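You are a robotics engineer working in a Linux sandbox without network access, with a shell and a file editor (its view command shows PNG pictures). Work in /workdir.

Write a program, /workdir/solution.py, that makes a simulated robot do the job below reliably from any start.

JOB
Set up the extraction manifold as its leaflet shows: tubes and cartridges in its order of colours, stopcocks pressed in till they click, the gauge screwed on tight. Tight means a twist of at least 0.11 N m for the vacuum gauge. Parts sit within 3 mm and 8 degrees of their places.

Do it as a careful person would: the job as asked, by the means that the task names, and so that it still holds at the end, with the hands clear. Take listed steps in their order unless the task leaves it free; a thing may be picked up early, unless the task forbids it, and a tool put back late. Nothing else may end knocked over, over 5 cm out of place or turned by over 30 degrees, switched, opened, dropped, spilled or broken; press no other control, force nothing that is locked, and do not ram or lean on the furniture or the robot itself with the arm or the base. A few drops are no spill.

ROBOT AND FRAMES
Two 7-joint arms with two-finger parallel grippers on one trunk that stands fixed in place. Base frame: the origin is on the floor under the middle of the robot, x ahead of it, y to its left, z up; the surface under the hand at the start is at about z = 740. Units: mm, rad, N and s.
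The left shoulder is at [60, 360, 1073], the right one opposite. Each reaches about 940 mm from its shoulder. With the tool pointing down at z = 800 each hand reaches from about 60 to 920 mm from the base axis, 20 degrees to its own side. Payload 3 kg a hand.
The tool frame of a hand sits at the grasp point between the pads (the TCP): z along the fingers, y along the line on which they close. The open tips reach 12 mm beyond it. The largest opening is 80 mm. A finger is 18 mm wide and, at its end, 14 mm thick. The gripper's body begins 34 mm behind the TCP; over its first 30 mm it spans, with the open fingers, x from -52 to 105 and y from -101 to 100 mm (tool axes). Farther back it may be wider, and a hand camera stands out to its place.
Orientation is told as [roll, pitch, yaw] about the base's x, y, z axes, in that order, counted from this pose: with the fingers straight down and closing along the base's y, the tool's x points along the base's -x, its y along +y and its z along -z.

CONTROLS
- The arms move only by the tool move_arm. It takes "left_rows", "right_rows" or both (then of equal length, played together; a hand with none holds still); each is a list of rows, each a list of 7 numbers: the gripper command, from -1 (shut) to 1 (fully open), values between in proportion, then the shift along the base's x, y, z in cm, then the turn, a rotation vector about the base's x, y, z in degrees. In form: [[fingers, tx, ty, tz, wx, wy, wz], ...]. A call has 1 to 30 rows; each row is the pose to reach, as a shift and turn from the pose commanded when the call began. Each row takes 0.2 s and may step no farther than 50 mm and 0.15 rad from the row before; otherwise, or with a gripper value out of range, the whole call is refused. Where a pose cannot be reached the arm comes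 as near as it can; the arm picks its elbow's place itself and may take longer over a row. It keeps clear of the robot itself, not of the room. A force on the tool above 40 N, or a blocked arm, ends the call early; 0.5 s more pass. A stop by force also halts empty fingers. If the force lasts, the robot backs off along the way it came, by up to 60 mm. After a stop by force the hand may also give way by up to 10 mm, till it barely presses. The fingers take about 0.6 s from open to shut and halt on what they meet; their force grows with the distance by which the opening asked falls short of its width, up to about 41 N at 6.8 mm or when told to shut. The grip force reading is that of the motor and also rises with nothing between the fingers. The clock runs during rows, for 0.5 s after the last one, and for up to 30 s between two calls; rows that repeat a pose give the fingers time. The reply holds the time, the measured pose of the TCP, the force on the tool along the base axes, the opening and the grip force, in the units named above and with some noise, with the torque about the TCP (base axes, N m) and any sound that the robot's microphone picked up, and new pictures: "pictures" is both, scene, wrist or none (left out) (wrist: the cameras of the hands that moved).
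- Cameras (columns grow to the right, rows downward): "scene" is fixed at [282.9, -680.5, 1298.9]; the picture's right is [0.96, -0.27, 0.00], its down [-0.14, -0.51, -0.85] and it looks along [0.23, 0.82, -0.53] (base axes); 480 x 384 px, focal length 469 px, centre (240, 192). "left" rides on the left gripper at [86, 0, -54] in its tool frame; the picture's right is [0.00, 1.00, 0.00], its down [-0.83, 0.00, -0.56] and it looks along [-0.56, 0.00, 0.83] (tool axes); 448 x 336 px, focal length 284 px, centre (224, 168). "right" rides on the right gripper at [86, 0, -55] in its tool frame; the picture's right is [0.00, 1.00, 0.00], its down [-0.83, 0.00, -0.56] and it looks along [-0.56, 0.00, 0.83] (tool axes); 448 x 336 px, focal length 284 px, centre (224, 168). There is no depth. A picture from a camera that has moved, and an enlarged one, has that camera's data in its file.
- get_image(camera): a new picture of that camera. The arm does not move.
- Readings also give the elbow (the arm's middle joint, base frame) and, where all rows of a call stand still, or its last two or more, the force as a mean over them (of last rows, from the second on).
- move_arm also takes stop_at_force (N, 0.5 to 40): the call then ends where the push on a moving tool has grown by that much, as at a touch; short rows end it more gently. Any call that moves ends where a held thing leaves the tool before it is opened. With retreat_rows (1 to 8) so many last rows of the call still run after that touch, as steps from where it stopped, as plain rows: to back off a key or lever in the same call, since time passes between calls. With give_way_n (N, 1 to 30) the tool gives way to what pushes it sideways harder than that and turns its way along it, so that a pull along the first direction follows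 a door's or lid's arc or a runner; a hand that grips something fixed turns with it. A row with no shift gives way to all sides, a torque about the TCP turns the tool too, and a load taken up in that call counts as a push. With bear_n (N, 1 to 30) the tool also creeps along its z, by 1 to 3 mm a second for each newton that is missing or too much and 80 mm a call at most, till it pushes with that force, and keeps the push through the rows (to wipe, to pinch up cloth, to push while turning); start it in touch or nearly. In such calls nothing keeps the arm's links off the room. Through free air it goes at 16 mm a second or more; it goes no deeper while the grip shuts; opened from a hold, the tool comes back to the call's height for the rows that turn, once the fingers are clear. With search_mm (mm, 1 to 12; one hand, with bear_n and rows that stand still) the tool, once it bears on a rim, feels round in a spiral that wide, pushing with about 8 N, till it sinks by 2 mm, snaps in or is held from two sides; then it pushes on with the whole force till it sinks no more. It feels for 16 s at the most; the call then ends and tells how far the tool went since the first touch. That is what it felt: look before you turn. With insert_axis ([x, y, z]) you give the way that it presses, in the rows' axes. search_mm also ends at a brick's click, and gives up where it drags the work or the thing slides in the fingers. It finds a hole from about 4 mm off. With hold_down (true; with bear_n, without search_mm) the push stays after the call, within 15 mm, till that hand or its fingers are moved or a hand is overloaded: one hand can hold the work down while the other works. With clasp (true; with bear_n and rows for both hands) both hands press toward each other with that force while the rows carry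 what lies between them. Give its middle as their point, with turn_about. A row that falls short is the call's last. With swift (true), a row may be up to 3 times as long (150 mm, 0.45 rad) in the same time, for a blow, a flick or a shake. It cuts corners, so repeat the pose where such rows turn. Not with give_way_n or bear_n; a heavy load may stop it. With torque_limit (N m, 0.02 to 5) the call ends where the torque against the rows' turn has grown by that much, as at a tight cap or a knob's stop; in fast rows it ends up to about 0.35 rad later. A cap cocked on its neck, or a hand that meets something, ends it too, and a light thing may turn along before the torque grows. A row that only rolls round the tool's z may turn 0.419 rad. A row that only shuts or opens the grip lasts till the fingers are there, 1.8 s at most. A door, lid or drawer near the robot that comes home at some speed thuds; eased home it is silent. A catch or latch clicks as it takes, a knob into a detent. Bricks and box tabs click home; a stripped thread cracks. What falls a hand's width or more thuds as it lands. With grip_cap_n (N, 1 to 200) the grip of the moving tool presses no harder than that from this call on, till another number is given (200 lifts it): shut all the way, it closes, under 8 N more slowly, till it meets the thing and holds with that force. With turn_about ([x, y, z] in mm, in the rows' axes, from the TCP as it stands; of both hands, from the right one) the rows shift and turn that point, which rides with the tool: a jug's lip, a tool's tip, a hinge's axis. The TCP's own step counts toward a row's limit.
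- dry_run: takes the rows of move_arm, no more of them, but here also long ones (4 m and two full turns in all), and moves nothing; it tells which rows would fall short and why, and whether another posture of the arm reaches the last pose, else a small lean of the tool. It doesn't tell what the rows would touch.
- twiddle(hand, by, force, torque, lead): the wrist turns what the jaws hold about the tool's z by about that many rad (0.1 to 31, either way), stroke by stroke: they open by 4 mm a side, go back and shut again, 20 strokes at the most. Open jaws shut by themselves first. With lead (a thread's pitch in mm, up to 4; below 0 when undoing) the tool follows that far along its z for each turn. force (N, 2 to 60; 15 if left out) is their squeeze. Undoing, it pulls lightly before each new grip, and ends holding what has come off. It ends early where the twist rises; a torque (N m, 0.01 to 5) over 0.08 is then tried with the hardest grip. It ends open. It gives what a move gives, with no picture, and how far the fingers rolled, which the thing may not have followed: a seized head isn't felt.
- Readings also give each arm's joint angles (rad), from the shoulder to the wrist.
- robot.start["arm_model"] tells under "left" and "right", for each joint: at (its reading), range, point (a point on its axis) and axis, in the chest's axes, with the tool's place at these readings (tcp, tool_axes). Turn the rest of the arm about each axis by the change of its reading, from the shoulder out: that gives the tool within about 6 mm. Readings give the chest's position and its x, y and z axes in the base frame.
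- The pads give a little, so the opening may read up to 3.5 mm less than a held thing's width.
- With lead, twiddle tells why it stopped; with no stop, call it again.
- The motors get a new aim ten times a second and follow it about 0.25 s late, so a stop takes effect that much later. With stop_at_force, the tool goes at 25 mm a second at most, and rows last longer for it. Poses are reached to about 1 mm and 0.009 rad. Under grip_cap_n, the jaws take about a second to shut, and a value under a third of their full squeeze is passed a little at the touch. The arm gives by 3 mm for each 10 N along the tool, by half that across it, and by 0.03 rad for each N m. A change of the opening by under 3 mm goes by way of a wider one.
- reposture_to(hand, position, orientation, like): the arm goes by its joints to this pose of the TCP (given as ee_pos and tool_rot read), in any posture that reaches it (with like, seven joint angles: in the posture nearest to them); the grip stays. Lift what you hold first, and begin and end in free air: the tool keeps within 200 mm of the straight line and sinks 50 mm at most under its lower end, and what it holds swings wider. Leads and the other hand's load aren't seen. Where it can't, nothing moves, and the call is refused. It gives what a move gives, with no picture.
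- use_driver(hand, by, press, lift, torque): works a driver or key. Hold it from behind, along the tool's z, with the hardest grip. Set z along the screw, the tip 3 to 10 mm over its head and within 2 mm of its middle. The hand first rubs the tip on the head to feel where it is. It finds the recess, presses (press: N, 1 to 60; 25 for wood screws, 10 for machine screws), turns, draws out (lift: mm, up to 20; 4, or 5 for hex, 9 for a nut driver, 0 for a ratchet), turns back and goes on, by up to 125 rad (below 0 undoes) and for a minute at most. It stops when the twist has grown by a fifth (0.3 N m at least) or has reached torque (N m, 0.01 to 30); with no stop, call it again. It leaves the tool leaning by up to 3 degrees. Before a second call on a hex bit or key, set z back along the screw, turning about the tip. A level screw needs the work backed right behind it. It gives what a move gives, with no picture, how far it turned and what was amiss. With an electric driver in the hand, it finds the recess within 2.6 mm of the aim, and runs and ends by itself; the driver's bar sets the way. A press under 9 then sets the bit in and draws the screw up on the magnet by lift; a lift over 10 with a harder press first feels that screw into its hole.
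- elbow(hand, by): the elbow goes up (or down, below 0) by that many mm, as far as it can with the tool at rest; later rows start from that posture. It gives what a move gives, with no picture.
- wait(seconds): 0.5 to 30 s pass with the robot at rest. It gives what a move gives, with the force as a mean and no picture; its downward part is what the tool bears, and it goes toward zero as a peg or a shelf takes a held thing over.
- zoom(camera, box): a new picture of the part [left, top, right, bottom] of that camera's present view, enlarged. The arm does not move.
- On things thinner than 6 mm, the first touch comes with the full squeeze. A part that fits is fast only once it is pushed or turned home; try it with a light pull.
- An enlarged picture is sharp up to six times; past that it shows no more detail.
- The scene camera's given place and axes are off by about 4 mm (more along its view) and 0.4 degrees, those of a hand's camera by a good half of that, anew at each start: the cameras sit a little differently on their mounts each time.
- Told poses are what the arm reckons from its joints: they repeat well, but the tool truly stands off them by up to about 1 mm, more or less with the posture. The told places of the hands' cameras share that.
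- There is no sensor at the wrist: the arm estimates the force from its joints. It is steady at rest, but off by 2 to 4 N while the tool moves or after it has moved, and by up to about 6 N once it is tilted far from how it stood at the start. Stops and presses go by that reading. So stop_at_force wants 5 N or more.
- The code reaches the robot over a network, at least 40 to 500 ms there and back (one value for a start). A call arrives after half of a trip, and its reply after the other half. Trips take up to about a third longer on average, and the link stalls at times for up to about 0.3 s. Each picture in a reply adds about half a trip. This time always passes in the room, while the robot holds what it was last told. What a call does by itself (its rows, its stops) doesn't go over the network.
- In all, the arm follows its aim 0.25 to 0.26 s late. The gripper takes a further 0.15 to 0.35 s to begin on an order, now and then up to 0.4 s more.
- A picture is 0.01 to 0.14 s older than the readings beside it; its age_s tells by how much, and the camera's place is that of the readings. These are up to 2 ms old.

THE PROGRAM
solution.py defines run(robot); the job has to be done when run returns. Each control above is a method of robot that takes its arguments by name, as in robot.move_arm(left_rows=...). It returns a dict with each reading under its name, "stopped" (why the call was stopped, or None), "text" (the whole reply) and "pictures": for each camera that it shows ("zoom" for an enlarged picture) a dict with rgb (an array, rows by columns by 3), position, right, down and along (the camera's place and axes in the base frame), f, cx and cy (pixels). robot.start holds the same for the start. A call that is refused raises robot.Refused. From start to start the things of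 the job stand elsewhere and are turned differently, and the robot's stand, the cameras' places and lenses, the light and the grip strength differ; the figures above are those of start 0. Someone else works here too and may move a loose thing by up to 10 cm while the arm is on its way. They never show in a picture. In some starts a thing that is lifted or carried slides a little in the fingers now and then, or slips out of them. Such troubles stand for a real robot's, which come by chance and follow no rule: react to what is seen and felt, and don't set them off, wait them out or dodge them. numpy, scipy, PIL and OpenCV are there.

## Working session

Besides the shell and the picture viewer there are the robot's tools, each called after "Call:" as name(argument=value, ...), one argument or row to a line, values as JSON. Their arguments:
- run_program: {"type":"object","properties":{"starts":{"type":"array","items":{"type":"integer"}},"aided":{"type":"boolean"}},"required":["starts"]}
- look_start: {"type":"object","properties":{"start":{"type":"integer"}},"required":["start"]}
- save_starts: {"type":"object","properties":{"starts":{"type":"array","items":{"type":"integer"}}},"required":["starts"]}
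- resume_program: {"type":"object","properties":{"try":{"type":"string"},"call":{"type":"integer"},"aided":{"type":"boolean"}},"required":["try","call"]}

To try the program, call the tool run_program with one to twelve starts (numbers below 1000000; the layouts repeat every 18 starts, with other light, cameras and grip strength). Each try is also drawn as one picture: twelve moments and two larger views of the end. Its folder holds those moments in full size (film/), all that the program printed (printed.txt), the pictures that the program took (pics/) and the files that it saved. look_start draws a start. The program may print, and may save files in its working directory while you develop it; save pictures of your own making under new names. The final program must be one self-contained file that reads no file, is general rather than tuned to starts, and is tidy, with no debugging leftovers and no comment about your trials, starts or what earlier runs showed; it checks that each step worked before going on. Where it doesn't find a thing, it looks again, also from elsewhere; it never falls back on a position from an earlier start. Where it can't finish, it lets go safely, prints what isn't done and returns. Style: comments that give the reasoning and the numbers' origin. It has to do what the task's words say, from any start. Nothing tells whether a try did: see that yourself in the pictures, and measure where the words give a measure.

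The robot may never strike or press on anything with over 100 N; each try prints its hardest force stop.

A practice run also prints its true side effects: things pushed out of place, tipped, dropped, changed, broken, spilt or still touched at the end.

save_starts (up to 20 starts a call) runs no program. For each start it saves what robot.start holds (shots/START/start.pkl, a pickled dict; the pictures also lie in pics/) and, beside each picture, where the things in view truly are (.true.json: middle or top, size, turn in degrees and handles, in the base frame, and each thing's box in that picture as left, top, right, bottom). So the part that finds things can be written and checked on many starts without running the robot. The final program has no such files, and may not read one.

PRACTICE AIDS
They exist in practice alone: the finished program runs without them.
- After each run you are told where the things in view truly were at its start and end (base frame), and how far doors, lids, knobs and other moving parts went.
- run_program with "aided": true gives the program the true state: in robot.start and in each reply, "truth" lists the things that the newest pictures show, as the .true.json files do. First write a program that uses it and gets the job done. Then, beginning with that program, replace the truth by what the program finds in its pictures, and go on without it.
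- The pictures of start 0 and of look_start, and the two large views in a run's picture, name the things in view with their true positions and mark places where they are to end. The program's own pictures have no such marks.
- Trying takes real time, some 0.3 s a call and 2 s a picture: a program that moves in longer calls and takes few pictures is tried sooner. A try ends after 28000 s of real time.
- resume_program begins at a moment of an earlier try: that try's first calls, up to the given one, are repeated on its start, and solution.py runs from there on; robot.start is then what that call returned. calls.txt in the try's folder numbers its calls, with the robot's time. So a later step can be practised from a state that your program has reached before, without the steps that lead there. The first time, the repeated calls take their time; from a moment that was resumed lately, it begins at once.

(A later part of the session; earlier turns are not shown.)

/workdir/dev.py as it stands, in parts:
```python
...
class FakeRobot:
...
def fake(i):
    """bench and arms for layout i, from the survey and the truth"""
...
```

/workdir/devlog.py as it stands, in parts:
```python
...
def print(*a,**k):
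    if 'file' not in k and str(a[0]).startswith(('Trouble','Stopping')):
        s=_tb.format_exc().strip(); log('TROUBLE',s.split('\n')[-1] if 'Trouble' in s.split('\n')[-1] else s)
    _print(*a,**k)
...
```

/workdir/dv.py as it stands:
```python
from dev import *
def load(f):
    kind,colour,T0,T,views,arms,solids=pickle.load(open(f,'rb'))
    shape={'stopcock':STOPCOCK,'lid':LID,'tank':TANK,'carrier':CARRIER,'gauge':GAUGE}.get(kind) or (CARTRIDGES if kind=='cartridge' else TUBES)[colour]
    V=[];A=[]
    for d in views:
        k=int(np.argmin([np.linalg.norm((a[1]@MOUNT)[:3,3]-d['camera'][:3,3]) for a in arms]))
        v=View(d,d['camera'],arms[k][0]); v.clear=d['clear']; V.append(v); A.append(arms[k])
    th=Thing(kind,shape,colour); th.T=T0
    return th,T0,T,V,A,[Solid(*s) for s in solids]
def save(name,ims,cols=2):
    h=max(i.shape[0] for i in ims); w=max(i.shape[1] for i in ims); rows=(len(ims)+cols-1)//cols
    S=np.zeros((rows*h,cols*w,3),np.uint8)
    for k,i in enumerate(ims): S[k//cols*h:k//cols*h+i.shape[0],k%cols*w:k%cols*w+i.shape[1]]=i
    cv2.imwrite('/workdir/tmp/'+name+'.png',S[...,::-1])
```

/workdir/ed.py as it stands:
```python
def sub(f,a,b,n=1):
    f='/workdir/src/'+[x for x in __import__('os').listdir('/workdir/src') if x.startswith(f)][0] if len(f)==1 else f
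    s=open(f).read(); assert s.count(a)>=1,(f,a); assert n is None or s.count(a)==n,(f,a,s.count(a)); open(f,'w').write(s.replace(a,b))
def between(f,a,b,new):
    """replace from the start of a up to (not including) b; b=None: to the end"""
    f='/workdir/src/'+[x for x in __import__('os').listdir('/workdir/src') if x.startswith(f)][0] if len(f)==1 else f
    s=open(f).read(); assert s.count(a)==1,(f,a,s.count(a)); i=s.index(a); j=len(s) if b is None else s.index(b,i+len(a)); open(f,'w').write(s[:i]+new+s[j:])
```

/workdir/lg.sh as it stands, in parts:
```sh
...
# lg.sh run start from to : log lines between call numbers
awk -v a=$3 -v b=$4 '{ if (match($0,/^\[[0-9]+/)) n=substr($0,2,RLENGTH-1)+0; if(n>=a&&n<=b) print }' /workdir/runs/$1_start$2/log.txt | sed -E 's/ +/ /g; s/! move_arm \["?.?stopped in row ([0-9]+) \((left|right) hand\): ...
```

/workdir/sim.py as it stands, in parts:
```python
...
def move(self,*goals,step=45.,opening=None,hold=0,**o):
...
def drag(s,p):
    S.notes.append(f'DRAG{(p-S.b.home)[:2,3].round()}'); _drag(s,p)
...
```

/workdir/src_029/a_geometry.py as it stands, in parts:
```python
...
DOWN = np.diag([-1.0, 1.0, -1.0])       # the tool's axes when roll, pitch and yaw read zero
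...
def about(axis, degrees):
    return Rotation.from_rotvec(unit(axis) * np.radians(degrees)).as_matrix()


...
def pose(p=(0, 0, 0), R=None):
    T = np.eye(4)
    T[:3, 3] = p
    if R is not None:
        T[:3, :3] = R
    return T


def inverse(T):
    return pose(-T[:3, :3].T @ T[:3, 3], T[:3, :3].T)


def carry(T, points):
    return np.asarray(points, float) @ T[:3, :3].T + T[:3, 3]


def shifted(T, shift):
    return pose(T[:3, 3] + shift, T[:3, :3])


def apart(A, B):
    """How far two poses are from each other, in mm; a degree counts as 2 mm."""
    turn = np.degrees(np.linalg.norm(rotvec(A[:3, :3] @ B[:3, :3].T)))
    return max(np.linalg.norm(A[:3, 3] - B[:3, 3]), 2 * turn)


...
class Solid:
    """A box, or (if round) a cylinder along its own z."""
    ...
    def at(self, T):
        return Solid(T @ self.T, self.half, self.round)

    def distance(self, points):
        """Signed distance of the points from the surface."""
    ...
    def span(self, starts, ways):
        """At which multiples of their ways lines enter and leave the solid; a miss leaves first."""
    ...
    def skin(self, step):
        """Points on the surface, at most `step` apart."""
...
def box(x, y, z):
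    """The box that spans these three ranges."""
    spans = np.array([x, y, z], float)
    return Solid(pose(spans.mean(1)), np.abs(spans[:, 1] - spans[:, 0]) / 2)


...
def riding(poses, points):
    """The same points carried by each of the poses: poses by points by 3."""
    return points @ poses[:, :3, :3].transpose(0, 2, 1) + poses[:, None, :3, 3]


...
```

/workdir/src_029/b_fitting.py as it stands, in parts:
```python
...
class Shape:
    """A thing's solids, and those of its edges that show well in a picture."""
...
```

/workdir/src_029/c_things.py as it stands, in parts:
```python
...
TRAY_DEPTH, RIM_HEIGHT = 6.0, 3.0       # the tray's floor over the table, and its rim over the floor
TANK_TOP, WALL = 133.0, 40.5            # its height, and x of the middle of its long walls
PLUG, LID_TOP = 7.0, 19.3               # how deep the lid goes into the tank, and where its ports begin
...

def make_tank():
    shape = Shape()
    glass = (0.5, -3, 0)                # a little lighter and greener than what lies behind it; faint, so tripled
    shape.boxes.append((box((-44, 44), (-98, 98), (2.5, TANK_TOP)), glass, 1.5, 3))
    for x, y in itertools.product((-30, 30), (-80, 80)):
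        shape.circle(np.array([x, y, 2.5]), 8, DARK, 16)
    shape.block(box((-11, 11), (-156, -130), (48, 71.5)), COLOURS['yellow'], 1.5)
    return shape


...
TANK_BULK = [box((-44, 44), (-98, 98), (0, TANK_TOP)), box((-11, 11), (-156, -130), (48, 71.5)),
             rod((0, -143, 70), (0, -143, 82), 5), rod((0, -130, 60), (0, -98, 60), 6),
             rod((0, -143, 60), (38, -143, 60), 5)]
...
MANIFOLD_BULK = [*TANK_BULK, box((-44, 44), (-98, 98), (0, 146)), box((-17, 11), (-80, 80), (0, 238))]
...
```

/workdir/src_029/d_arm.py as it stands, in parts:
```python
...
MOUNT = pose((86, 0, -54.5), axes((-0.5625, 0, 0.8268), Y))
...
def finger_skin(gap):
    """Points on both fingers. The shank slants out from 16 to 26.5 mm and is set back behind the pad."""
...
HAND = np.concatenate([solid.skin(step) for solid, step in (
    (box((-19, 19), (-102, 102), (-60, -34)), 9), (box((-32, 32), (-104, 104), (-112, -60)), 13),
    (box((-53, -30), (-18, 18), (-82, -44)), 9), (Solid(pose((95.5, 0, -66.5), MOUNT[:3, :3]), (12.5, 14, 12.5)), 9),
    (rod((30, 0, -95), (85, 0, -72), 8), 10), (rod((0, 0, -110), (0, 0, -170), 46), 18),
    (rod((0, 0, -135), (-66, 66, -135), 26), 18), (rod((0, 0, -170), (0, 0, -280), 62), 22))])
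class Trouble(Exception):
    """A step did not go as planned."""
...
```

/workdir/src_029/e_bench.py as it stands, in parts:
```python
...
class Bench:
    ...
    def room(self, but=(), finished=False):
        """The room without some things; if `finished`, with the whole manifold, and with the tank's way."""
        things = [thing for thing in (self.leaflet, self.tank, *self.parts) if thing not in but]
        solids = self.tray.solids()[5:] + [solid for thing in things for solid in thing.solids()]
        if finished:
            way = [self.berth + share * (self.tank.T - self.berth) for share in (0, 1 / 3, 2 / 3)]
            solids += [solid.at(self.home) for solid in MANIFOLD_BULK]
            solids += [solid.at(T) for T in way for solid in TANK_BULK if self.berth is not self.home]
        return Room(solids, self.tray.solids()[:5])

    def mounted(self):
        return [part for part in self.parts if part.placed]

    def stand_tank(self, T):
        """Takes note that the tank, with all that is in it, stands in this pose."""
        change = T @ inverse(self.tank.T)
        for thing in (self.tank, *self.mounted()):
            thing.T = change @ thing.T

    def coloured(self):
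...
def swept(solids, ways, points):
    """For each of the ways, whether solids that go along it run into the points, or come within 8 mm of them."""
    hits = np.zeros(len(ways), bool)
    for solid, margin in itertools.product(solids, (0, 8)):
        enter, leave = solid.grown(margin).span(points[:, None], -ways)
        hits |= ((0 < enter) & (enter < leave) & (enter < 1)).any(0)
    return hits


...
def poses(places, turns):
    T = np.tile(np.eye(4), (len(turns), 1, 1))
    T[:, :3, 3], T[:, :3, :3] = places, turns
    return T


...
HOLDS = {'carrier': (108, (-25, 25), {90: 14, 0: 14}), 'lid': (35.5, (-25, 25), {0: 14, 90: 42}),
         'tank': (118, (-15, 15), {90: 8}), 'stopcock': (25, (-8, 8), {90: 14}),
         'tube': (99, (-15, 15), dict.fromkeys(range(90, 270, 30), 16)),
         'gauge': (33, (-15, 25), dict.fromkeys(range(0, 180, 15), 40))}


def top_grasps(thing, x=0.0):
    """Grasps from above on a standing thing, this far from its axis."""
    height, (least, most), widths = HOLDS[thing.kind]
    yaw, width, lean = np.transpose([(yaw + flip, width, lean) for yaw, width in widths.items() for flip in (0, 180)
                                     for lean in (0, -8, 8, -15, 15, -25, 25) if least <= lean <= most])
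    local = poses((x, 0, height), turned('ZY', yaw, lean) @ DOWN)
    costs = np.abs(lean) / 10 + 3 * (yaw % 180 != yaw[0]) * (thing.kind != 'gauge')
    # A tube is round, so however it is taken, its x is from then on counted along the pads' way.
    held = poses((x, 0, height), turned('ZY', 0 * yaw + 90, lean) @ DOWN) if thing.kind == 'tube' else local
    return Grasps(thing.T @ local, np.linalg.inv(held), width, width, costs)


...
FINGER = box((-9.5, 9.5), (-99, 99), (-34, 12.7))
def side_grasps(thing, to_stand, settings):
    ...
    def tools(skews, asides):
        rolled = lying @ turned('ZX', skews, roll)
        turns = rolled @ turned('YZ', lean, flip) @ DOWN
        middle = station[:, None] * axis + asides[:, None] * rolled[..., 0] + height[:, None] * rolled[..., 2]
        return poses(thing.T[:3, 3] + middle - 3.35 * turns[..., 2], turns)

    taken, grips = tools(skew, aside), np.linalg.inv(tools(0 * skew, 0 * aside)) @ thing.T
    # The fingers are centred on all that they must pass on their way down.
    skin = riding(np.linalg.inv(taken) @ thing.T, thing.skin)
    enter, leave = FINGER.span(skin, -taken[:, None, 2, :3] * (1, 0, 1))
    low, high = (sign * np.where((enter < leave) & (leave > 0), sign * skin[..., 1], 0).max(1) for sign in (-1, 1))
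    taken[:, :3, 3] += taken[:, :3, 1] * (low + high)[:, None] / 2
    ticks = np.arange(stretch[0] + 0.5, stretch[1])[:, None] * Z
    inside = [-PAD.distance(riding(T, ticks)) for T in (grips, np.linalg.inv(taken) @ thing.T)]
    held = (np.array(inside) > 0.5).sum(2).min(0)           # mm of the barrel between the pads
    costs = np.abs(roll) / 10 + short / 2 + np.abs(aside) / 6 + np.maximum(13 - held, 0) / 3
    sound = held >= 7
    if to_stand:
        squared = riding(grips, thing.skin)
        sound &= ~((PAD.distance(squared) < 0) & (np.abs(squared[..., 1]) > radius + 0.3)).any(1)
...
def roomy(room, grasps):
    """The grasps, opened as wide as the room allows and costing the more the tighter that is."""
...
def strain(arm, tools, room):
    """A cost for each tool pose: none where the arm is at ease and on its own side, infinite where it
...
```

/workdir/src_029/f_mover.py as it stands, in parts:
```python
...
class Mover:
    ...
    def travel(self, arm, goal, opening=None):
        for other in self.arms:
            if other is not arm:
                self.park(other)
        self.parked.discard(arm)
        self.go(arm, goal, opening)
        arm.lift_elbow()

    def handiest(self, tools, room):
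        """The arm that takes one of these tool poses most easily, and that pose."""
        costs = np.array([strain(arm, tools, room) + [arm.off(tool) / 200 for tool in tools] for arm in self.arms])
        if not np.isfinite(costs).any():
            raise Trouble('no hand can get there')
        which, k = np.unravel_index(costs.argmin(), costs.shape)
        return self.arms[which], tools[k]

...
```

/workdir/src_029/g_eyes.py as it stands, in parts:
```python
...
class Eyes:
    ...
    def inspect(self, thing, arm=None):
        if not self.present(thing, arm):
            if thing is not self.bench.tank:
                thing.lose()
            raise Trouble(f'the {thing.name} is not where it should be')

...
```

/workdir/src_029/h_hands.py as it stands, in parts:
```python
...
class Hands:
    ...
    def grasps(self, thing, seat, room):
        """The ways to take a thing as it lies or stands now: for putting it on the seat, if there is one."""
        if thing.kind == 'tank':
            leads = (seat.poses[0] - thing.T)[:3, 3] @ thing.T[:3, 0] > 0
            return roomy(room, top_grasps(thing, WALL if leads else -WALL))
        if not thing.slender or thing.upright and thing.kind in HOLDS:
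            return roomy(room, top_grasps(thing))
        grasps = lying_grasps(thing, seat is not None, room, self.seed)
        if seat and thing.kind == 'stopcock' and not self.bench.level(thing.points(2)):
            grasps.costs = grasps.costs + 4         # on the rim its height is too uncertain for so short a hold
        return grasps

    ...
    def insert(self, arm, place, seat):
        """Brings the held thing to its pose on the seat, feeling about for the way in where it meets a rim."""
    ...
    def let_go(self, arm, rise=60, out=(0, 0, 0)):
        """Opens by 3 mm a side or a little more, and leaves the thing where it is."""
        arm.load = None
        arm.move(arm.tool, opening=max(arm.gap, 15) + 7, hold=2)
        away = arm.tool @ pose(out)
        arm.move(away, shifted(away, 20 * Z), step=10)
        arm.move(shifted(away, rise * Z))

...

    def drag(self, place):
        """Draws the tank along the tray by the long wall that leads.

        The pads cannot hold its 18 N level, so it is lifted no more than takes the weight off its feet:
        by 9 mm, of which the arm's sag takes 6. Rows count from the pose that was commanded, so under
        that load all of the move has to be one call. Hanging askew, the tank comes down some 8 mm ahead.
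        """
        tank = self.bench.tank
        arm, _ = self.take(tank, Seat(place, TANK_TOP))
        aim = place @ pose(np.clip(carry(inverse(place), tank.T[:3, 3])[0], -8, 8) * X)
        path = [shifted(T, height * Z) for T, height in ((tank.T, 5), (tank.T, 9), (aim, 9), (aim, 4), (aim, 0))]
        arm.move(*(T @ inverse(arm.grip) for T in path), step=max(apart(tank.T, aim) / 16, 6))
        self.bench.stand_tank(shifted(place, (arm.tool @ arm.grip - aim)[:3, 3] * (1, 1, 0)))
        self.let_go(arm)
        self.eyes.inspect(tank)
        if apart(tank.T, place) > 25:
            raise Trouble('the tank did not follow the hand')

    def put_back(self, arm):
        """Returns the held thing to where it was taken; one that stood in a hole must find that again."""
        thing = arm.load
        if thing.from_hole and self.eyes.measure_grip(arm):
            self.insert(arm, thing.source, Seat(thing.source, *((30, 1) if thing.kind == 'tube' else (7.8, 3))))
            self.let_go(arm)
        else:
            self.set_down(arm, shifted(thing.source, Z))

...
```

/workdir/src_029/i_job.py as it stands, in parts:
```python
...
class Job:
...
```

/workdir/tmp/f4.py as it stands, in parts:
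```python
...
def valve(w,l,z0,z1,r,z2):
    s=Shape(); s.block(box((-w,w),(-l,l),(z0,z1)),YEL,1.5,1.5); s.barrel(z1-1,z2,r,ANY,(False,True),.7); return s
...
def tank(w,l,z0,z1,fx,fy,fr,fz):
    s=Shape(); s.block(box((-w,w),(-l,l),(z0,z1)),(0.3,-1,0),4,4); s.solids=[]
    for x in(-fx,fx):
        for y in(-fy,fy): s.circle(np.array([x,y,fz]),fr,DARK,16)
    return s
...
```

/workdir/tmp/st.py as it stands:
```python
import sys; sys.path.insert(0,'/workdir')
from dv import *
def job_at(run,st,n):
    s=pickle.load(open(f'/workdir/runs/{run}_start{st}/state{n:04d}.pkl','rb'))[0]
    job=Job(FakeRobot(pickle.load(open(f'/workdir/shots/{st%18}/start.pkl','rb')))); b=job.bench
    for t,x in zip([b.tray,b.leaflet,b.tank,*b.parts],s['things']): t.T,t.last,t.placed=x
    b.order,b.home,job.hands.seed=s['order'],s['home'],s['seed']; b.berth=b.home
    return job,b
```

```bash
cd /workdir; for x in "72 missed the stopcock" "80 not where" "79 no room" "79 missed the gauge" "75 missed the lid"; do s=${x%% *}; echo "== $x"; grep -B5 -A2 "${x#* }" runs/029_start$s/log.txt | sed -E 's/ +/ /g' | cut -c1-170; done; echo; for s in 72 73 75 76 77 79 80 81 82 83; do grep "lower lid" runs/029_start$s/log.txt | tail -1 | sed -E 's/ +/ /g' | cut -c1-50; done
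```

```text
== 72 missed the stopcock
[355 883s] SHIFT stopcock
[355 883s] PICK stopcock
[358 914s] locate stopcock [0.49, 0.24] True p [ 320. -188. 747.] at [ 323. -182. 746.] tilt 90 ERR [ 0.2 0.3 -0.2] ttilt 90
[358 914s] grasp stopcock right cost 7.0 toolz [-0.38 0.19 -0.91] w 42 axis [-0.91 -0. -0.42] at [ 3.3 0. 11.9]
[365 932s] locate stopcock [0.58, 0.58, 0.58, 0.58, 0.58, 0.36, 0.38, 0.32, 0.39, 0.28] True p [ 319. -187. 747.] at [ 339. -200. 752.] tilt 120 ERR [-0.2 -0.1 0.8] ttilt
[365 932s] TROUBLE <run_path>.Trouble: the fingers missed the stopcock
[366 935s] SHIFT stopcock
[366 935s] PICK stopcock
== 80 not where
[388 958s] PICK stopcock
[390 968s] locate stopcock [0.03, 0.03, 0.03, 0.03, 0.02, 0.0, 0.0, 0.0, 0.0, 0.0] False p [ 778. -221. 746.] at [ 784. -224. 745.] tilt 90 ERR [-28.9 37.7 -0.8] ttilt 90
[392 974s] locate stopcock [0.01, 0.01, 0.01, 0.03, 0.01, 0.01, 0.01, 0.01, 0.03, 0.01] False p [ 778. -221. 746.] at [ 784. -224. 745.] tilt 90 ERR [-28.9 37.7 -0.8] tti
[394 982s] ELBOW right planned/before/after z [1270. 1205. 1263.] [ 0.7 0.7 -0.4 1.8 -1.2 0.6 -0.5] tool off 0.9
[395 982s] locate stopcock [0.01, 0.01, 0.01, 0.01, 0.01, 0.01, 0.01, 0.01, 0.01, 0.0] False p [ 778. -221. 746.] at [ 784. -224. 745.] tilt 90 ERR [-28.9 37.7 -0.8] ttil
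[395 982s] TROUBLE <run_path>.Trouble: the stopcock is not where it should be
[404 1004s] EXAMINE stopcock [0.43, 0.43, 0.43, 0.43, 0.43, 0.43, 0.18, 0.43, 0.13, 0.24, 0.23] True p [ 819. -259. 747.] at [ 814. -263. 745.] tilt 90 ERR [ 0.6 -0.7 -1.
[404 1004s] PICK stopcock
== 79 no room
[136 298s] lower lid off [ 0.3 -0.2 4.6] left p[599.4 157.2 907.4] z[-0.14 0. -0.99] F[0.4, 0.7, -0.7] gap 14.1 gf 36.7
[141 306s] measure lid [0.72] moved [1.3 0.2 0.9] [ 0. -0. 0.] at [601. 158. 893.] tilt 0 ERR [ 0.6 0.6 -0.2] ttilt 0 dyaw 0.1
[141 306s] STEP press_stopcock 29.0 state140 cpu 69 pics 47
[141 306s] PICK stopcock
[145 326s] locate stopcock [0.43, 0.22] True p [ 754. -148. 747.] at [ 760. -146. 745.] tilt 90 ERR [ 0.2 0. -1.2] ttilt 90
[145 326s] TROUBLE <run_path>.Trouble: the right hand has no room to take the stopcock
[146 331s] PICK stopcock
[148 343s] locate stopcock [0.45, 0.44, 0.45, 0.42, 0.45, 0.25, 0.26, 0.25, 0.24, 0.24] True p [ 407. -122. 753.] at [ 410. -129. 755.] tilt 98 ERR [-0.8 -1.4 3.1] ttilt 
== 79 missed the gauge
[440 1027s] STEP click_again state439 cpu 221 pics 102
[440 1027s] STEP set_gauge state439 cpu 221 pics 102
[440 1027s] PICK gauge
[444 1042s] measure gauge [0.99] moved [-0.1 0.6 0. ] [ 0. -0. -0.] at [426. 346. 762.] tilt 0 ERR [-0.3 -0.5 0.1] ttilt 0
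[444 1042s] grasp gauge left cost 4.3 toolz [-0.22 -0.13 -0.97] w 50 axis [ 0.26 -0. -0.97] at [-8.5 0. 31.9]
[449 1053s] TROUBLE <run_path>.Trouble: the fingers missed the gauge
[452 1059s] measure gauge [0.94] moved [1.2 0.1 0. ] [-0. -0. -0.] at [452. 284. 762.] tilt 0 ERR [-0.6 -1.2 0.1] ttilt 0
[452 1059s] PICK gauge
== 75 missed the lid
[153 351s] measure tank [0.6] moved [-0.6 1.3 -1. ] [-0. -0. 1.] at [499. 30. 811.] tilt 0 ERR [-0.4 -0.8 -0.9] ttilt 0 dyaw -0.4
[153 351s] STEP close_lid state152 cpu 116 pics 42
[153 351s] PICK lid
[155 357s] measure lid [0.88] moved [-1.3 -0.1 -2.1] [ 0. -0. 0.] at [510. 297. 768.] tilt 0 ERR [ 0.2 -0.4 0.9] ttilt 0 dyaw 0.4
[155 357s] grasp lid left cost 3.5 toolz [ 0. 0.01 -1. ] w 24 axis [-0. 0. -1.] at [-0. 0. 35.5]
[160 366s] TROUBLE <run_path>.Trouble: the fingers missed the lid
[163 371s] measure lid [0.97] moved [2.2 1. 2.4] [ 0. -0. 0.] at [447. 338. 770.] tilt 0 ERR [0.3 0.2 2.6] ttilt 0 dyaw 0.1
[167 380s] EXAMINE lid [0.78, 0.78, 0.78, 0.78, 0.78, 0.78, 0.78, 0.78] True p [447. 338. 748.] at [447. 339. 769.] tilt 2 ERR [0.4 0.5 2.1] ttilt 0 dyaw 0.0 

[268 676s] lower lid off [0.1 0.1 4.1] left p[550.
[141 324s] lower lid off [-0.2 -0.3 4.5] left p[54
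[179 404s] lower lid off [ 0.1 -0.1 4.2] left p[49
[177 498s] lower lid off [0.7 0. 3.9] left p[650.1
[251 667s] lower lid off [-0. 0.2 3.9] left p[485.
[136 298s] lower lid off [ 0.3 -0.2 4.6] left p[59
[221 564s] lower lid off [0.4 0.6 4.5] left p[650.
[143 358s] lower lid off [0.3 0.2 4. ] left p[500.
[206 502s] lower lid off [0.4 0.6 2.9] left p[654.
[131 268s] lower lid off [0.1 0.7 4.1] left p[549.
```

```bash
cd /workdir; cat > tmp/t52.py <<'E'
import sys; sys.path.insert(0,'/workdir/tmp')
from st import *
def hold(lean,flip,y=-114,z=60):
    R=about(X,lean)@about(Z,flip)@DOWN
    return pose(np.array([0,y,z])-3.35*R[:,2],R)
bulk=[s for k,s in enumerate(MANIFOLD_BULK) if k!=3]
for flip in (90,270):
  for lean in (35,40,45,50,55,60):
    T=hold(lean,flip); H=carry(T,HAND)
    # clearance along vertical approach
    ups=np.arange(0,200,3)[:,None,None]*Z
    d=[min(s.distance(P+ups).min() for s in bulk) for P in (H,carry(T,finger_skin(12)),carry(T,finger_skin(30)))]
    print(flip,lean,'toolx',T[:3,0].round(2),'clear hand/shut/open',np.round(d,1),'lowest',H[:,2].min().round(),H[H[:,2].argmin()].round())
for i in range(18):
    b,A,s=fake(i); out=[]
    job=Job(FakeRobot(s['start'])); room=b.room([b.tank,*b.parts])
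    for arm in job.mover.arms:
      for flip,lean in ((90,45),(270,50)):
        out.append(arm.name[0]+str(flip)+str(strain(arm,np.array([b.tank.T@pose((0,y,0))@hold(lean,flip) for y in (-75,0,120,230)]),room).round(1)))
    print(i,b.tank.T[:2,3].round(),*out)
E
python tmp/t52.py
```

```text
90 35 toolx [-0.   -0.82 -0.57] clear hand/shut/open [-0.3  2.   3.6] lowest 45.0 [  12. -226.   45.]
90 40 toolx [-0.   -0.77 -0.64] clear hand/shut/open [0.8 2.  3.4] lowest 35.0 [  12. -224.   35.]
90 45 toolx [-0.   -0.71 -0.71] clear hand/shut/open [1.5 2.  3.4] lowest 26.0 [  12. -221.   26.]
90 50 toolx [-0.   -0.64 -0.77] clear hand/shut/open [-1.2  2.   3.1] lowest 17.0 [  12. -218.   17.]
90 55 toolx [-0.   -0.57 -0.82] clear hand/shut/open [-0.5  1.3  1.3] lowest 8.0 [  12. -214.    8.]
90 60 toolx [-0.   -0.5  -0.87] clear hand/shut/open [-2.7 -0.8 -0.8] lowest -3.0 [  12. -234.   -3.]
270 35 toolx [0.   0.82 0.57] clear hand/shut/open [-12.8   2.    3.6] lowest 68.0 [  -9. -185.   68.]
270 40 toolx [0.   0.77 0.64] clear hand/shut/open [-9.4  2.   3.4] lowest 62.0 [ -18. -185.   62.]
270 45 toolx [0.   0.71 0.71] clear hand/shut/open [-0.2  2.   3.4] lowest 56.0 [ -18. -185.   56.]
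270 50 toolx [0.   0.64 0.77] clear hand/shut/open [-1.2  2.   3.1] lowest 50.0 [ -18. -184.   50.]
270 55 toolx [0.   0.57 0.82] clear hand/shut/open [-0.5  1.3  1.3] lowest 44.0 [ -18. -183.   44.]
270 60 toolx [0.   0.5  0.87] clear hand/shut/open [-2.7 -0.8 -0.8] lowest 38.0 [ -18. -182.   38.]
0 [550. 108.] l90[inf inf inf inf] l270[inf 0.8 0.2 0. ] r90[0.  0.4 1.7 2.7] r270[0.  0.  1.1 1.9]
1 [550. 108.] l90[inf inf inf inf] l270[inf 0.8 0.2 0. ] r90[0.  0.4 1.7 2.7] r270[0.  0.  1.1 1.9]
2 [550. 108.] l90[inf inf inf inf] l270[inf 0.8 0.2 0. ] r90[0.  0.4 1.7 2.7] r270[0.  0.  1.1 1.9]
3 [500.  58.] l90[inf inf inf inf] l270[inf 1.6 0.7 0.1] r90[0.  0.2 1.5 2.7] r270[0.  0.1 1.3 2.2]
4 [650. 158.] l90[inf inf inf inf] l270[inf 2.5 0.  0. ] r90[0.1 0.4 1.2 4.3] r270[0.  0.  0.7 4. ]
5 [500. 158.] l90[inf inf inf inf] l270[1.1 0.8 0.1 0. ] r90[0.4 1.3 2.6 3.7] r270[0.3 1.1 2.1 2.5]
6 [600. 108.] l90[inf inf inf inf] l270[inf 2.7 0.1 0. ] r90[0.  0.3 1.4 2.1] r270[0.  0.  0.7 1.4]
7 [600. 158.] l90[inf inf inf inf] l270[3.9 0.4 0.  0. ] r90[0.2 0.7 1.8 3. ] r270[0.  0.2 1.1 2.7]
8 [650.  58.] l90[inf inf inf inf] l270[inf inf 1.6 0. ] r90[0.  0.  0.6 1.3] r270[0.  0.  0.  0.7]
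9 [500.   8.] l90[inf inf inf inf] l270[inf 4.4 0.9 0.4] r90[0.  0.  0.9 2. ] r270[0.  0.  0.8 1.9]
10 [650. 108.] l90[inf inf inf inf] l270[inf inf  0.  0.] r90[0.  0.2 0.9 2.5] r270[0.  0.  0.4 2.2]
11 [550. 108.] l90[inf inf inf inf] l270[inf 0.8 0.2 0. ] r90[0.  0.4 1.7 2.7] r270[0.  0.  1.1 1.9]
12 [600.   8.] l90[inf inf inf inf] l270[inf inf 1.7 0. ] r90[0.  0.  0.4 1.5] r270[0.  0.  0.  0.8]
13 [700. 108.] l90[inf inf inf inf] l270[inf inf  2.  0.] r90[0.  0.  0.4 inf] r270[0.  0.  0.1 3.8]
14 [500. 108.] l90[inf inf inf inf] l270[3.  1.  0.4 0. ] r90[0.1 0.7 1.9 3.5] r270[0.  0.6 1.8 2.4]
15 [500. 208.] l90[inf inf inf inf] l270[0.9 0.5 0.  0. ] r90[1.  1.7 3.4 3.6] r270[0.9 1.6 2.4 2.8]
16 [500.   8.] l90[inf inf inf inf] l270[inf 4.4 0.9 0.4] r90[0. 0. 1. 2.] r270[0.  0.  0.8 1.9]
17 [500.   8.] l90[inf inf inf inf] l270[inf 4.4 0.9 0.4] r90[0. 0. 1. 2.] r270[0.  0.  0.8 1.9]
```

```bash
cd /workdir; cat > tmp/t53.py <<'E'
import sys; sys.path.insert(0,'/workdir/tmp')
from st import *
def hold(lean,flip,y=-114,z=60):
    R=about(X,lean)@about(Z,flip)@DOWN
    return pose(np.array([0,y,z])-3.35*R[:,2],R)
bulk=[s for k,s in enumerate(MANIFOLD_BULK) if k!=3]
FINE=np.concatenate([s.skin(2.5) for s in (box((-19, 19), (-30, 30), (-60, -34)),box((-53, -30), (-18, 18), (-82, -44)),Solid(pose((95.5, 0, -66.5), MOUNT[:3, :3]), (12.5, 14, 12.5)))]+[HAND])
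ups=np.arange(0,120,4)[:,None,None]*Z
for flip in (90,270):
  res=[]
  for lean,y,z in itertools.product((33,36,39,42,45,48,51),(-113,-115,-117),(62,64,66)):
    T=hold(lean,flip,y,z); H=carry(T,FINE)
    d=[min(s.distance(P+ups).min() for s in bulk) for P in (H,carry(T,finger_skin(12)),carry(T,finger_skin(30)))]
    res.append((min(d[0],d[2]),lean,y,z,np.round(d,1),H[:,2].min().round()))
  for r in sorted(res,key=lambda r:-r[0])[:8]: print(flip,*r[1:])
E
python tmp/t53.py; ls runs/029_start73/pics | tail -12
```

```text
90 39 -115 66 [4.3 2.  4.4] 43.0
90 39 -117 66 [5.4 0.4 4. ] 43.0
90 42 -117 66 [4.7 0.4 4. ] 37.0
90 45 -117 66 [4.3 0.4 4. ] 32.0
90 36 -117 64 [4.  0.5 4. ] 47.0
90 36 -117 66 [4.  0.5 4. ] 49.0
90 39 -117 64 [4.  0.4 4. ] 41.0
90 48 -117 66 [3.7 0.4 4. ] 26.0
270 48 -117 66 [3.7 0.4 4. ] 58.0
270 51 -117 66 [3.2 0.5 4. ] 55.0
270 45 -117 66 [2.8 0.4 4. ] 62.0
270 45 -117 64 [2.7 0.4 4. ] 60.0
270 48 -117 64 [2.3 0.4 4. ] 56.0
270 48 -115 66 [2.2 2.  4.4] 58.0
270 51 -117 64 [2.1 0.5 4. ] 53.0
270 51 -115 66 [2.  2.  4.5] 55.0
487_zoom.json
487_zoom.png
500_zoom.json
500_zoom.png
503_zoom.json
503_zoom.png
510_zoom.json
510_zoom.png
514_zoom.json
514_zoom.png
520_zoom.json
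520_zoom.png
```

```bash
cd /workdir; cat ed.py
python - <<'E'
from ed import *
# --- things
sub('c',"""def make_tank():
    shape = Shape()
    glass = (0.5, -3, 0)                # a little lighter and greener than what lies behind it; faint, so tripled
    shape.boxes.append((box((-44, 44), (-98, 98), (2.5, TANK_TOP)), glass, 1.5, 3))
""","""def make_tank():
    shape = Shape()
    glass = (0.5, -3, 0)                # a little lighter and greener than what lies behind it; faint, so tripled
    shape.boxes.append((box((-44, 44), (-98, 98), (2.5, TANK_TOP)), glass, 1.5, 3))
""")
sub('c',"TANK_TOP, WALL = 133.0, 40.5            # its height, and x of the middle of its long walls","TANK_TOP = 133.0                        # its height")
# --- bench
sub('e',"""    def mounted(self):
        return [part for part in self.parts if part.placed]

    def stand_tank(self, T):
        \"\"\"Takes note that the tank, with all that is in it, stands in this pose.\"\"\"
        change = T @ inverse(self.tank.T)
        for thing in (self.tank, *self.mounted()):
            thing.T = change @ thing.T
""","""    def aboard(self):
        \"\"\"The tank, and all that is mounted on it or has fallen onto it.\"\"\"
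        over = box((-44, 44), (-98, 98), (0, 300)).at(self.tank.T)
        return [self.tank] + [part for part in self.parts
                              if part.placed or part.T is not None and over.distance(part.middle) < 0]

    def stand_tank(self, T):
        \"\"\"Takes note that the tank stands in this pose.\"\"\"
        change = T @ inverse(self.tank.T)
        for thing in self.aboard():
            thing.T = change @ thing.T
""")
sub('e',"""            way = [self.berth + share * (self.tank.T - self.berth) for share in (0, 1 / 3, 2 / 3)]
            solids += [solid.at(self.home) for solid in MANIFOLD_BULK]
            solids += [solid.at(T) for T in way for solid in TANK_BULK if self.berth is not self.home]
""","""            solids += [solid.at(T) for T in (self.home, self.berth) for solid in MANIFOLD_BULK]
""")
sub('e',"""if `finished`, with the whole manifold, and with the tank's way.""","""if `finished`, with the whole manifold at home and where it is bound for.""")
sub('e',"""come within 8 mm of them.""","""come within 3 mm of them.""")
sub('e',"itertools.product(solids, (0, 8))","itertools.product(solids, (0, 3))")
sub('e',"""         'tank': (118, (-15, 15), {90: 8}), 'stopcock': (25, (-8, 8), {90: 14}),
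         'tube': (99, (-15, 15), dict.fromkeys(range(90, 270, 30), 16)),
         'gauge': (33, (-15, 25), dict.fromkeys(range(0, 180, 15), 40))}


def top_grasps(thing, x=0.0):
    \"\"\"Grasps from above on a standing thing, this far from its axis.\"\"\"""","""         'stopcock': (25, (-8, 8), {90: 14}), 'tube': (99, (-15, 15), dict.fromkeys(range(90, 270, 30), 16)),
         'gauge': (33, (-15, 25), dict.fromkeys(range(0, 180, 15), 40))}
# The tank is held by the 12 mm pipe to its valve. At this lean the hand passes both wall and valve by 4 mm.
PIPE_HOLD = pose((0, -115, 66), about(X, 39) @ about(Z, 90) @ DOWN) @ pose(-3.35 * Z)


def top_grasps(thing):
    \"\"\"Grasps from above on a standing thing.\"\"\"""")
sub('e',"local = poses((x, 0, height),","local = poses(height * Z,")
sub('e',"held = poses((x, 0, height),","held = poses(height * Z,")
# memory
sub('e',"""    skin = riding(np.linalg.inv(taken) @ thing.T, thing.skin)
    enter, leave = FINGER.span(skin, -taken[:, None, 2, :3] * (1, 0, 1))
    low, high = (sign * np.where((enter < leave) & (leave > 0), sign * skin[..., 1], 0).max(1) for sign in (-1, 1))
""","""    low, high = np.zeros((2, len(taken)))
    for points in np.array_split(thing.skin, 12):           # in lots, to spare memory
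        skin = riding(np.linalg.inv(taken) @ thing.T, points)
        enter, leave = FINGER.span(skin, -taken[:, None, 2, :3] * (1, 0, 1))
        passed = np.where((enter < leave) & (leave > 0), skin[..., 1], 0)
        low, high = np.minimum(low, passed.min(1)), np.maximum(high, passed.max(1))
""")
# --- hands
sub('h',"""        if thing.kind == 'tank':
            leads = (seat.poses[0] - thing.T)[:3, 3] @ thing.T[:3, 0] > 0
            return roomy(room, top_grasps(thing, WALL if leads else -WALL))
""","")
between('h',"    def drag(self, place):","    def put_back(self, arm):",'''    def drag(self, place):
        """Slides the tank lengthwise over the tray, with its lid and all that is on that.

        The pads sit between its wall and its valve, so they take it along even if they slip.
        """
        bench, tank = self.bench, self.bench.tank
        arm, tool = self.mover.handiest(np.array([tank.T @ PIPE_HOLD]), bench.room(bench.aboard()))
        self.mover.travel(arm, shifted(tool, 40 * Z), 30)
        if arm.move(tool, step=4, stop_at_force=9):
            raise Trouble('the fingers met something on their way down to the tank')
        arm.move(tool, opening=0, hold=3, grip_cap_n=200)
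        arm.move(place @ PIPE_HOLD, step=10, hold=1)
        bench.stand_tank(shifted(place, (arm.tool - place @ PIPE_HOLD)[:3, 3] * (1, 1, 0)))
        self.let_go(arm)
        self.eyes.inspect(tank)
        if apart(tank.T, place) > 10:
            raise Trouble('the tank did not follow the hand')

''')
E
grep -n "def between" -A8 ed.py; grep -n "mounted" src/*.py sim.py devlog.py
```

```text
def sub(f,a,b,n=1):
    f='/workdir/src/'+[x for x in __import__('os').listdir('/workdir/src') if x.startswith(f)][0] if len(f)==1 else f
    s=open(f).read(); assert s.count(a)>=1,(f,a); assert n is None or s.count(a)==n,(f,a,s.count(a)); open(f,'w').write(s.replace(a,b))
def between(f,a,b,new):
    """replace from the start of a up to (not including) b; b=None: to the end"""
    f='/workdir/src/'+[x for x in __import__('os').listdir('/workdir/src') if x.startswith(f)][0] if len(f)==1 else f
    s=open(f).read(); assert s.count(a)==1,(f,a,s.count(a)); i=s.index(a); j=len(s) if b is None else s.index(b,i+len(a)); open(f,'w').write(s[:i]+new+s[j:])
4:def between(f,a,b,new):
5-    """replace from the start of a up to (not including) b; b=None: to the end"""
6-    f='/workdir/src/'+[x for x in __import__('os').listdir('/workdir/src') if x.startswith(f)][0] if len(f)==1 else f
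7-    s=open(f).read(); assert s.count(a)==1,(f,a,s.count(a)); i=s.index(a); j=len(s) if b is None else s.index(b,i+len(a)); open(f,'w').write(s[:i]+new+s[j:])
src/e_bench.py:95:        """The tank, and all that is mounted on it or has fallen onto it."""
src/i_job.py:93:        later = bench.room([bench.tank, bench.lid, *bench.mounted(), *bench.scattered()], finished=True)
src/i_job.py:164:            elif movable and self.shift_cost(part, bench.room([part, *near, bench.tank, *bench.mounted()])) + 2 < cost:
```

```bash
cd /workdir; sed -n 37,281p src/b_fitting.py
```

```text
class View:
    """A picture with its camera's pose (axes: right, down, along), less what the fingers cover."""

    def __init__(self, picture, camera, white, covers=()):
        self.rgb, self.camera, self.eye = picture['rgb'], camera, camera[:3, 3]
        self.f, self.centre = picture['f'], np.array([picture['cx'], picture['cy']])
        self.tones = tones(cv2.GaussianBlur(self.rgb.astype(np.float32), (0, 0), 0.8) / np.float32(white))
        self.clear = np.zeros(self.rgb.shape[:2], np.uint8)
        self.clear[4:-4, 4:-4] = 1
        for solid in covers:
            corners = np.clip(self.pixels(solid.skin(1000)), -2e4, 2e4).astype(np.int32)
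            cv2.fillConvexPoly(self.clear, cv2.convexHull(corners), 0)

    def depth(self, points):
        return (points - self.eye) @ self.camera[:3, 2]

    def pixels(self, points):
        q = (np.asarray(points, float) - self.eye) @ self.camera[:3, :3]
        return self.centre + self.f * q[..., :2] / np.maximum(q[..., 2:], 1e-3)

    def point(self, pixels, height):
        """Where the pixels' lines of sight come down to that height."""
        sight = (np.asarray(pixels) - self.centre) / self.f @ self.camera[:3, :2].T + self.camera[:3, 2]
        return self.eye + sight * (height - self.eye[2]) / np.minimum(sight[..., 2:], -1e-3)

    def scale(self, height):
        """How many mm a pixel covers at that height."""
        return np.linalg.norm(self.point(self.centre, height) - self.eye) / self.f

    def shows(self, points, screens=()):
        """Which points are in the picture, and hidden neither by the fingers nor by the screens."""
        points = np.asarray(points, float)
        seen = sample(self.clear, self.pixels(points)) > 0
        for solid in screens:
            if seen.any():
                seen[seen] = ~solid.hides(self.eye, points[seen])
        return seen

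    def at(self, points):
        return sample(self.tones, self.pixels(points))

    def across(self, points, tangents, inward):
        """The directions in the picture along edges, and across them from the inside out."""
        start = self.pixels(points)
        along = unit(self.pixels(points + 0.1 * tangents) - start)
        normal = along[:, ::-1] * (1, -1)
        side = (normal * (self.pixels(points + 0.1 * inward) - start)).sum(1, keepdims=True)
        return along, np.where(side > 0, -normal, normal)


class Shape:
    """A thing's solids, and those of its edges that show well in a picture."""

    def __init__(self):
        self.solids, self.marks, self.boxes, self.barrels = [], [], [], []

    def line(self, start, end, inward, change, face=(0, 0, 0), step=2.0):
        """A straight edge; if it lies on a face, that face's normal tells from where it is seen."""
        start, end = np.asarray(start, float), np.asarray(end, float)
        n = max(3, int(np.linalg.norm(end - start) / step))
        for t in (np.arange(n) + 0.5) / n:
            self.marks.append([start + t * (end - start), unit(end - start), inward, change, face])

    def polygon(self, corners, change, face=Z, step=2.0):
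        """The sides of a convex patch on a face."""
        corners = np.asarray(corners, float)
        for start, end in zip(corners, np.roll(corners, -1, 0)):
            inward = unit(np.cross(face, end - start))
            self.line(start, end, inward * np.sign(inward @ (corners.mean(0) - start)), change, face, step)

    def circle(self, centre, radius, change, count=24):
        """A circle on a face that looks along z."""
        for t in np.arange(count) * 2 * np.pi / count:
            out = np.array([np.cos(t), np.sin(t), 0])
            self.marks.append([centre + radius * out, np.cross(Z, out), -out, change, Z])

    def band(self, z, radius, inward, change, count=32):
        """The border of a band of colour round a barrel; `inward` is +1 if the band lies above it."""
        for t in np.arange(count) * 2 * np.pi / count:
            out = np.array([np.cos(t), np.sin(t), 0])
            self.marks.append([z * Z + radius * out, np.cross(Z, out), inward * Z, change, out])

    def block(self, solid, change, bevel=0.0, step=2.0):
        self.solids.append(solid)
        self.boxes.append((solid, change, bevel, step))

    def barrel(self, low, high, radius, change, ends=(True, True), step=1.5):
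        """A cylinder along z; `ends` tells whether its low and its high rim belong to its outline."""
        self.solids.append(rod(low * Z, high * Z, radius))
        self.barrels.append((low, high, radius, change, ends, step))

    def outline(self, eye):
        """Points, tangents, inward directions and changes of the edges that are seen from the eye."""
        parts = []

        def add(points, tangents, inward, change):
            parts.append(np.stack(np.broadcast_arrays(points, tangents, inward, np.array(change, float)), 1))

        if self.marks:
            marks = np.array(self.marks, float)
            facing = (unit(eye - marks[:, 0]) * marks[:, 4]).sum(1)
            parts.append(marks[(facing > 0.25) | ~marks[:, 4].any(1), :4])
        for solid, change, bevel, step in self.boxes:
            R, half, e = solid.T[:3, :3], solid.half, carry(inverse(solid.T), eye)
            for k, s, t in itertools.product(range(3), (-1, 1), (-1, 1)):
                i, j = (k + 1) % 3, (k + 2) % 3
                if (s * e[i] > half[i]) != (t * e[j] > half[j]):        # one face shows, one does not
                    along, corner = np.eye(3)[k], np.zeros(3)
                    corner[i], corner[j] = s * (half[i] - bevel), t * (half[j] - bevel)
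                    out = unit(np.cross(along, e - corner))
                    out *= np.sign(out @ corner)
                    reach = half[k] - bevel - 0.5
                    ticks = np.linspace(-reach, reach, max(3, int(2 * reach / step)))[:, None]
                    add(carry(solid.T, corner + bevel * out + ticks * along), R @ along, -R @ out, change)
        for low, high, radius, change, ends, step in self.barrels:
            off = np.hypot(eye[0], eye[1])
            if off > 1.2 * radius:
                ticks = np.linspace(low + 0.7, high - 0.7, max(3, int((high - low) / step)))[:, None]
                for side in (-1, 1):
                    t = np.arctan2(eye[1], eye[0]) + side * np.arccos(radius / off)
                    out = np.array([np.cos(t), np.sin(t), 0])
                    add(radius * out + ticks * Z, Z, -out, change)
            t = np.linspace(0, 2 * np.pi, max(12, int(2 * np.pi * radius / step * 1.3)), endpoint=False)
            out = np.column_stack([np.cos(t), np.sin(t), 0 * t])
            for z, sign, used in ((low, -1, ends[0]), (high, 1, ends[1])):
                rim = radius * out + z * Z
                sight = unit(eye - rim)
                wall = (sight * out).sum(1)
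                keep = ((wall > 0) != (sign * sight[:, 2] > 0)) & (np.abs(wall) > 0.12) & used
                add(rim[keep], np.cross(Z, out[keep]), -out[keep] - sign * Z, change)
        edges = np.concatenate(parts)
        for solid in self.solids:
            edges = edges[~solid.grown(-0.35).hides(eye, edges[:, 0])]      # shrunk, to spare its own outline
        return edges


class Trace:
    """The steps in a picture that lie across a shape's edges, within `reach` mm of each edge point."""

    def __init__(self, shape, T, view, reach, screens=()):
        edges = shape.outline(carry(inverse(T), view.eye))
        edges = edges[view.shows(carry(T, edges[:, 0]), screens)]
        self.view, self.local = view, edges[:, 0]
        if not len(edges):
            return
        points, R = carry(T, self.local), T[:3, :3]
        self.start, self.scale = view.pixels(points), view.depth(points) / view.f       # mm a pixel
        along, self.normal = view.across(points, edges[:, 1] @ R.T, edges[:, 2] @ R.T)
        half = int(np.clip(reach / np.median(self.scale), 3, 70)) + 2
        steps = np.arange(-half, half + 1.0)
        ray = self.start[:, None] + steps[:, None] * self.normal[:, None]
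        profile = sum(sample(view.tones, ray + k * along[:, None]) for k in (-2, -1, 0, 1, 2)) / 5
        strength = contrast(profile[:, :-2] - profile[:, 2:], edges[:, None, 3])
        before, here, after = strength[:, :-2], strength[:, 1:-1], strength[:, 2:]
        bend = np.minimum(before - 2 * here + after, -1e-6)
        self.offset = (steps[2:-2] + np.clip((before - after) / (2 * bend), -0.5, 0.5)) * self.scale[:, None]
        # A step of a twentieth of white counts half: grain stays well below it.
        self.weight = np.where((here >= before) & (here > after) & (here > 0),
                               here ** 2 / (here ** 2 + 0.05 ** 2), 0)

    def moved(self, points):
        """How far these places of the edge points lie from where they were traced, across the edge."""
        return ((self.view.pixels(points) - self.start) * self.normal).sum(-1) * self.scale

    def pull(self, moved, width):
        """For each point, how far off the likeliest step is, and how much it counts."""
        gap = self.offset - moved[:, None]
        width = np.maximum(width, 0.7 * self.scale)[:, None]
        w = self.weight * np.exp(-0.5 * (gap / width) ** 2)
        total = w.sum(1)
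        return (w * gap).sum(1) / (total + 1e-9), total / (total + 0.3), w.max(1)


def nudged(T, step, pivot):
    """The pose shifted by step[:3] and turned about the pivot by the rotation vector step[3:] (deg)."""
    R = Rotation.from_rotvec(np.radians(step[3:])).as_matrix()
    return pose(pivot + R @ (T[:3, 3] - pivot) + step[:3], R @ T[:3, :3])


def fit(shape, guess, views, reach, spread, basis=np.eye(3), screens=(), pivot=(0, 0, 0), rounds=3):
    """The pose near the guess at which the shape's edges lie on steps in the pictures.

    `spread` tells how far the guess may be off along and about the columns of `basis`, turning about
    the shape's point `pivot`. Each edge point is drawn to the steps near it, and "near" shrinks from
    `reach` to a fifth of a mm. Returns the pose and the share of edge points that found a step.
    """
    frame_ = np.kron(np.eye(2), basis) * np.asarray(spread, float)
    pivot = carry(guess, pivot)
    T, state, share = guess, np.zeros(6), 0.0
    for round_ in range(rounds):
        near = max(reach / 2.5 ** round_, 0.6)
        traces = [t for t in (Trace(shape, T, v, near, screens) for v in views) if len(t.local)]
        if sum(len(t.local) for t in traces) < 8:
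            return T, 0.0
        for width in np.geomspace(near / 2, max(near / 8, 0.2), 7):
            probes = [nudged(guess, frame_ @ (state + 1e-3 * e), pivot) for e in np.eye(6)]
            normal, drive, found = np.eye(6), -state, []
            for trace in traces:
                moved = trace.moved(carry(T, trace.local))
                slope = np.array([trace.moved(carry(P, trace.local)) - moved for P in probes]).T / 1e-3
                gap, weight, best = trace.pull(moved, width)
                # Neighbouring points share their errors, so each counts as if it were 0.5 mm off.
                weight = weight / (0.5 ** 2 + trace.scale ** 2)
                normal, drive = normal + (slope.T * weight) @ slope, drive + slope.T @ (weight * gap)
                found.append(best)
            state = state + np.linalg.solve(normal, drive)
            T = nudged(guess, frame_ @ state, pivot)
        share = float(np.concatenate(found).mean())
    return T, share


def search(shape, guesses, views, span, step):
    """Each guess, shifted to its best place on a grid that reaches `span` along x, y and z, as (score, pose)
    and the best first.

    The score, up to 1, tells how many of the shape's edge points have the right change of tone
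    between one step inside and one step outside of them.
    """
    ticks = [np.arange(-(s // step), s // step + 1) * step for s in span]
    shifts = np.stack(np.meshgrid(*ticks), -1).reshape(-1, 3)

    def scores(T, places, most):
        total, seen = np.zeros(len(places)), np.full(len(places), 1e-9)
        for view in views:
            edges = shape.outline(carry(inverse(T), view.eye))
            if not len(edges):
                continue
            edges = edges[np.linspace(0, len(edges) - 1, most).astype(int)]
            points = carry(T, edges[:, 0])
            normal = view.across(points, edges[:, 1] @ T[:3, :3].T, edges[:, 2] @ T[:3, :3].T)[1]
            normal *= np.maximum(0.8 * step * view.f / view.depth(points), 1.2)[:, None]
            pixels = view.pixels(places[:, None] + points)
            fall = contrast(sample(view.tones, pixels - normal) - sample(view.tones, pixels + normal), edges[:, 3])
            clear = sample(view.clear, pixels)
            total += (clear * fall / (np.abs(fall) + 0.1)).mean(1)
            seen += clear.mean(1)
        return total / np.maximum(seen, 0.8)

    found = []
    for T in guesses:
        # A first pass with few edge points leaves only the promising places for the full count.
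        places = shifts[np.argsort(-scores(T, shifts, 40))[:150]] if len(shifts) > 300 else shifts
        score = scores(T, places, 160)
        found.append((score.max(), shifted(T, places[score.argmax()])))
    return sorted(found, key=lambda hit: -hit[0])
```

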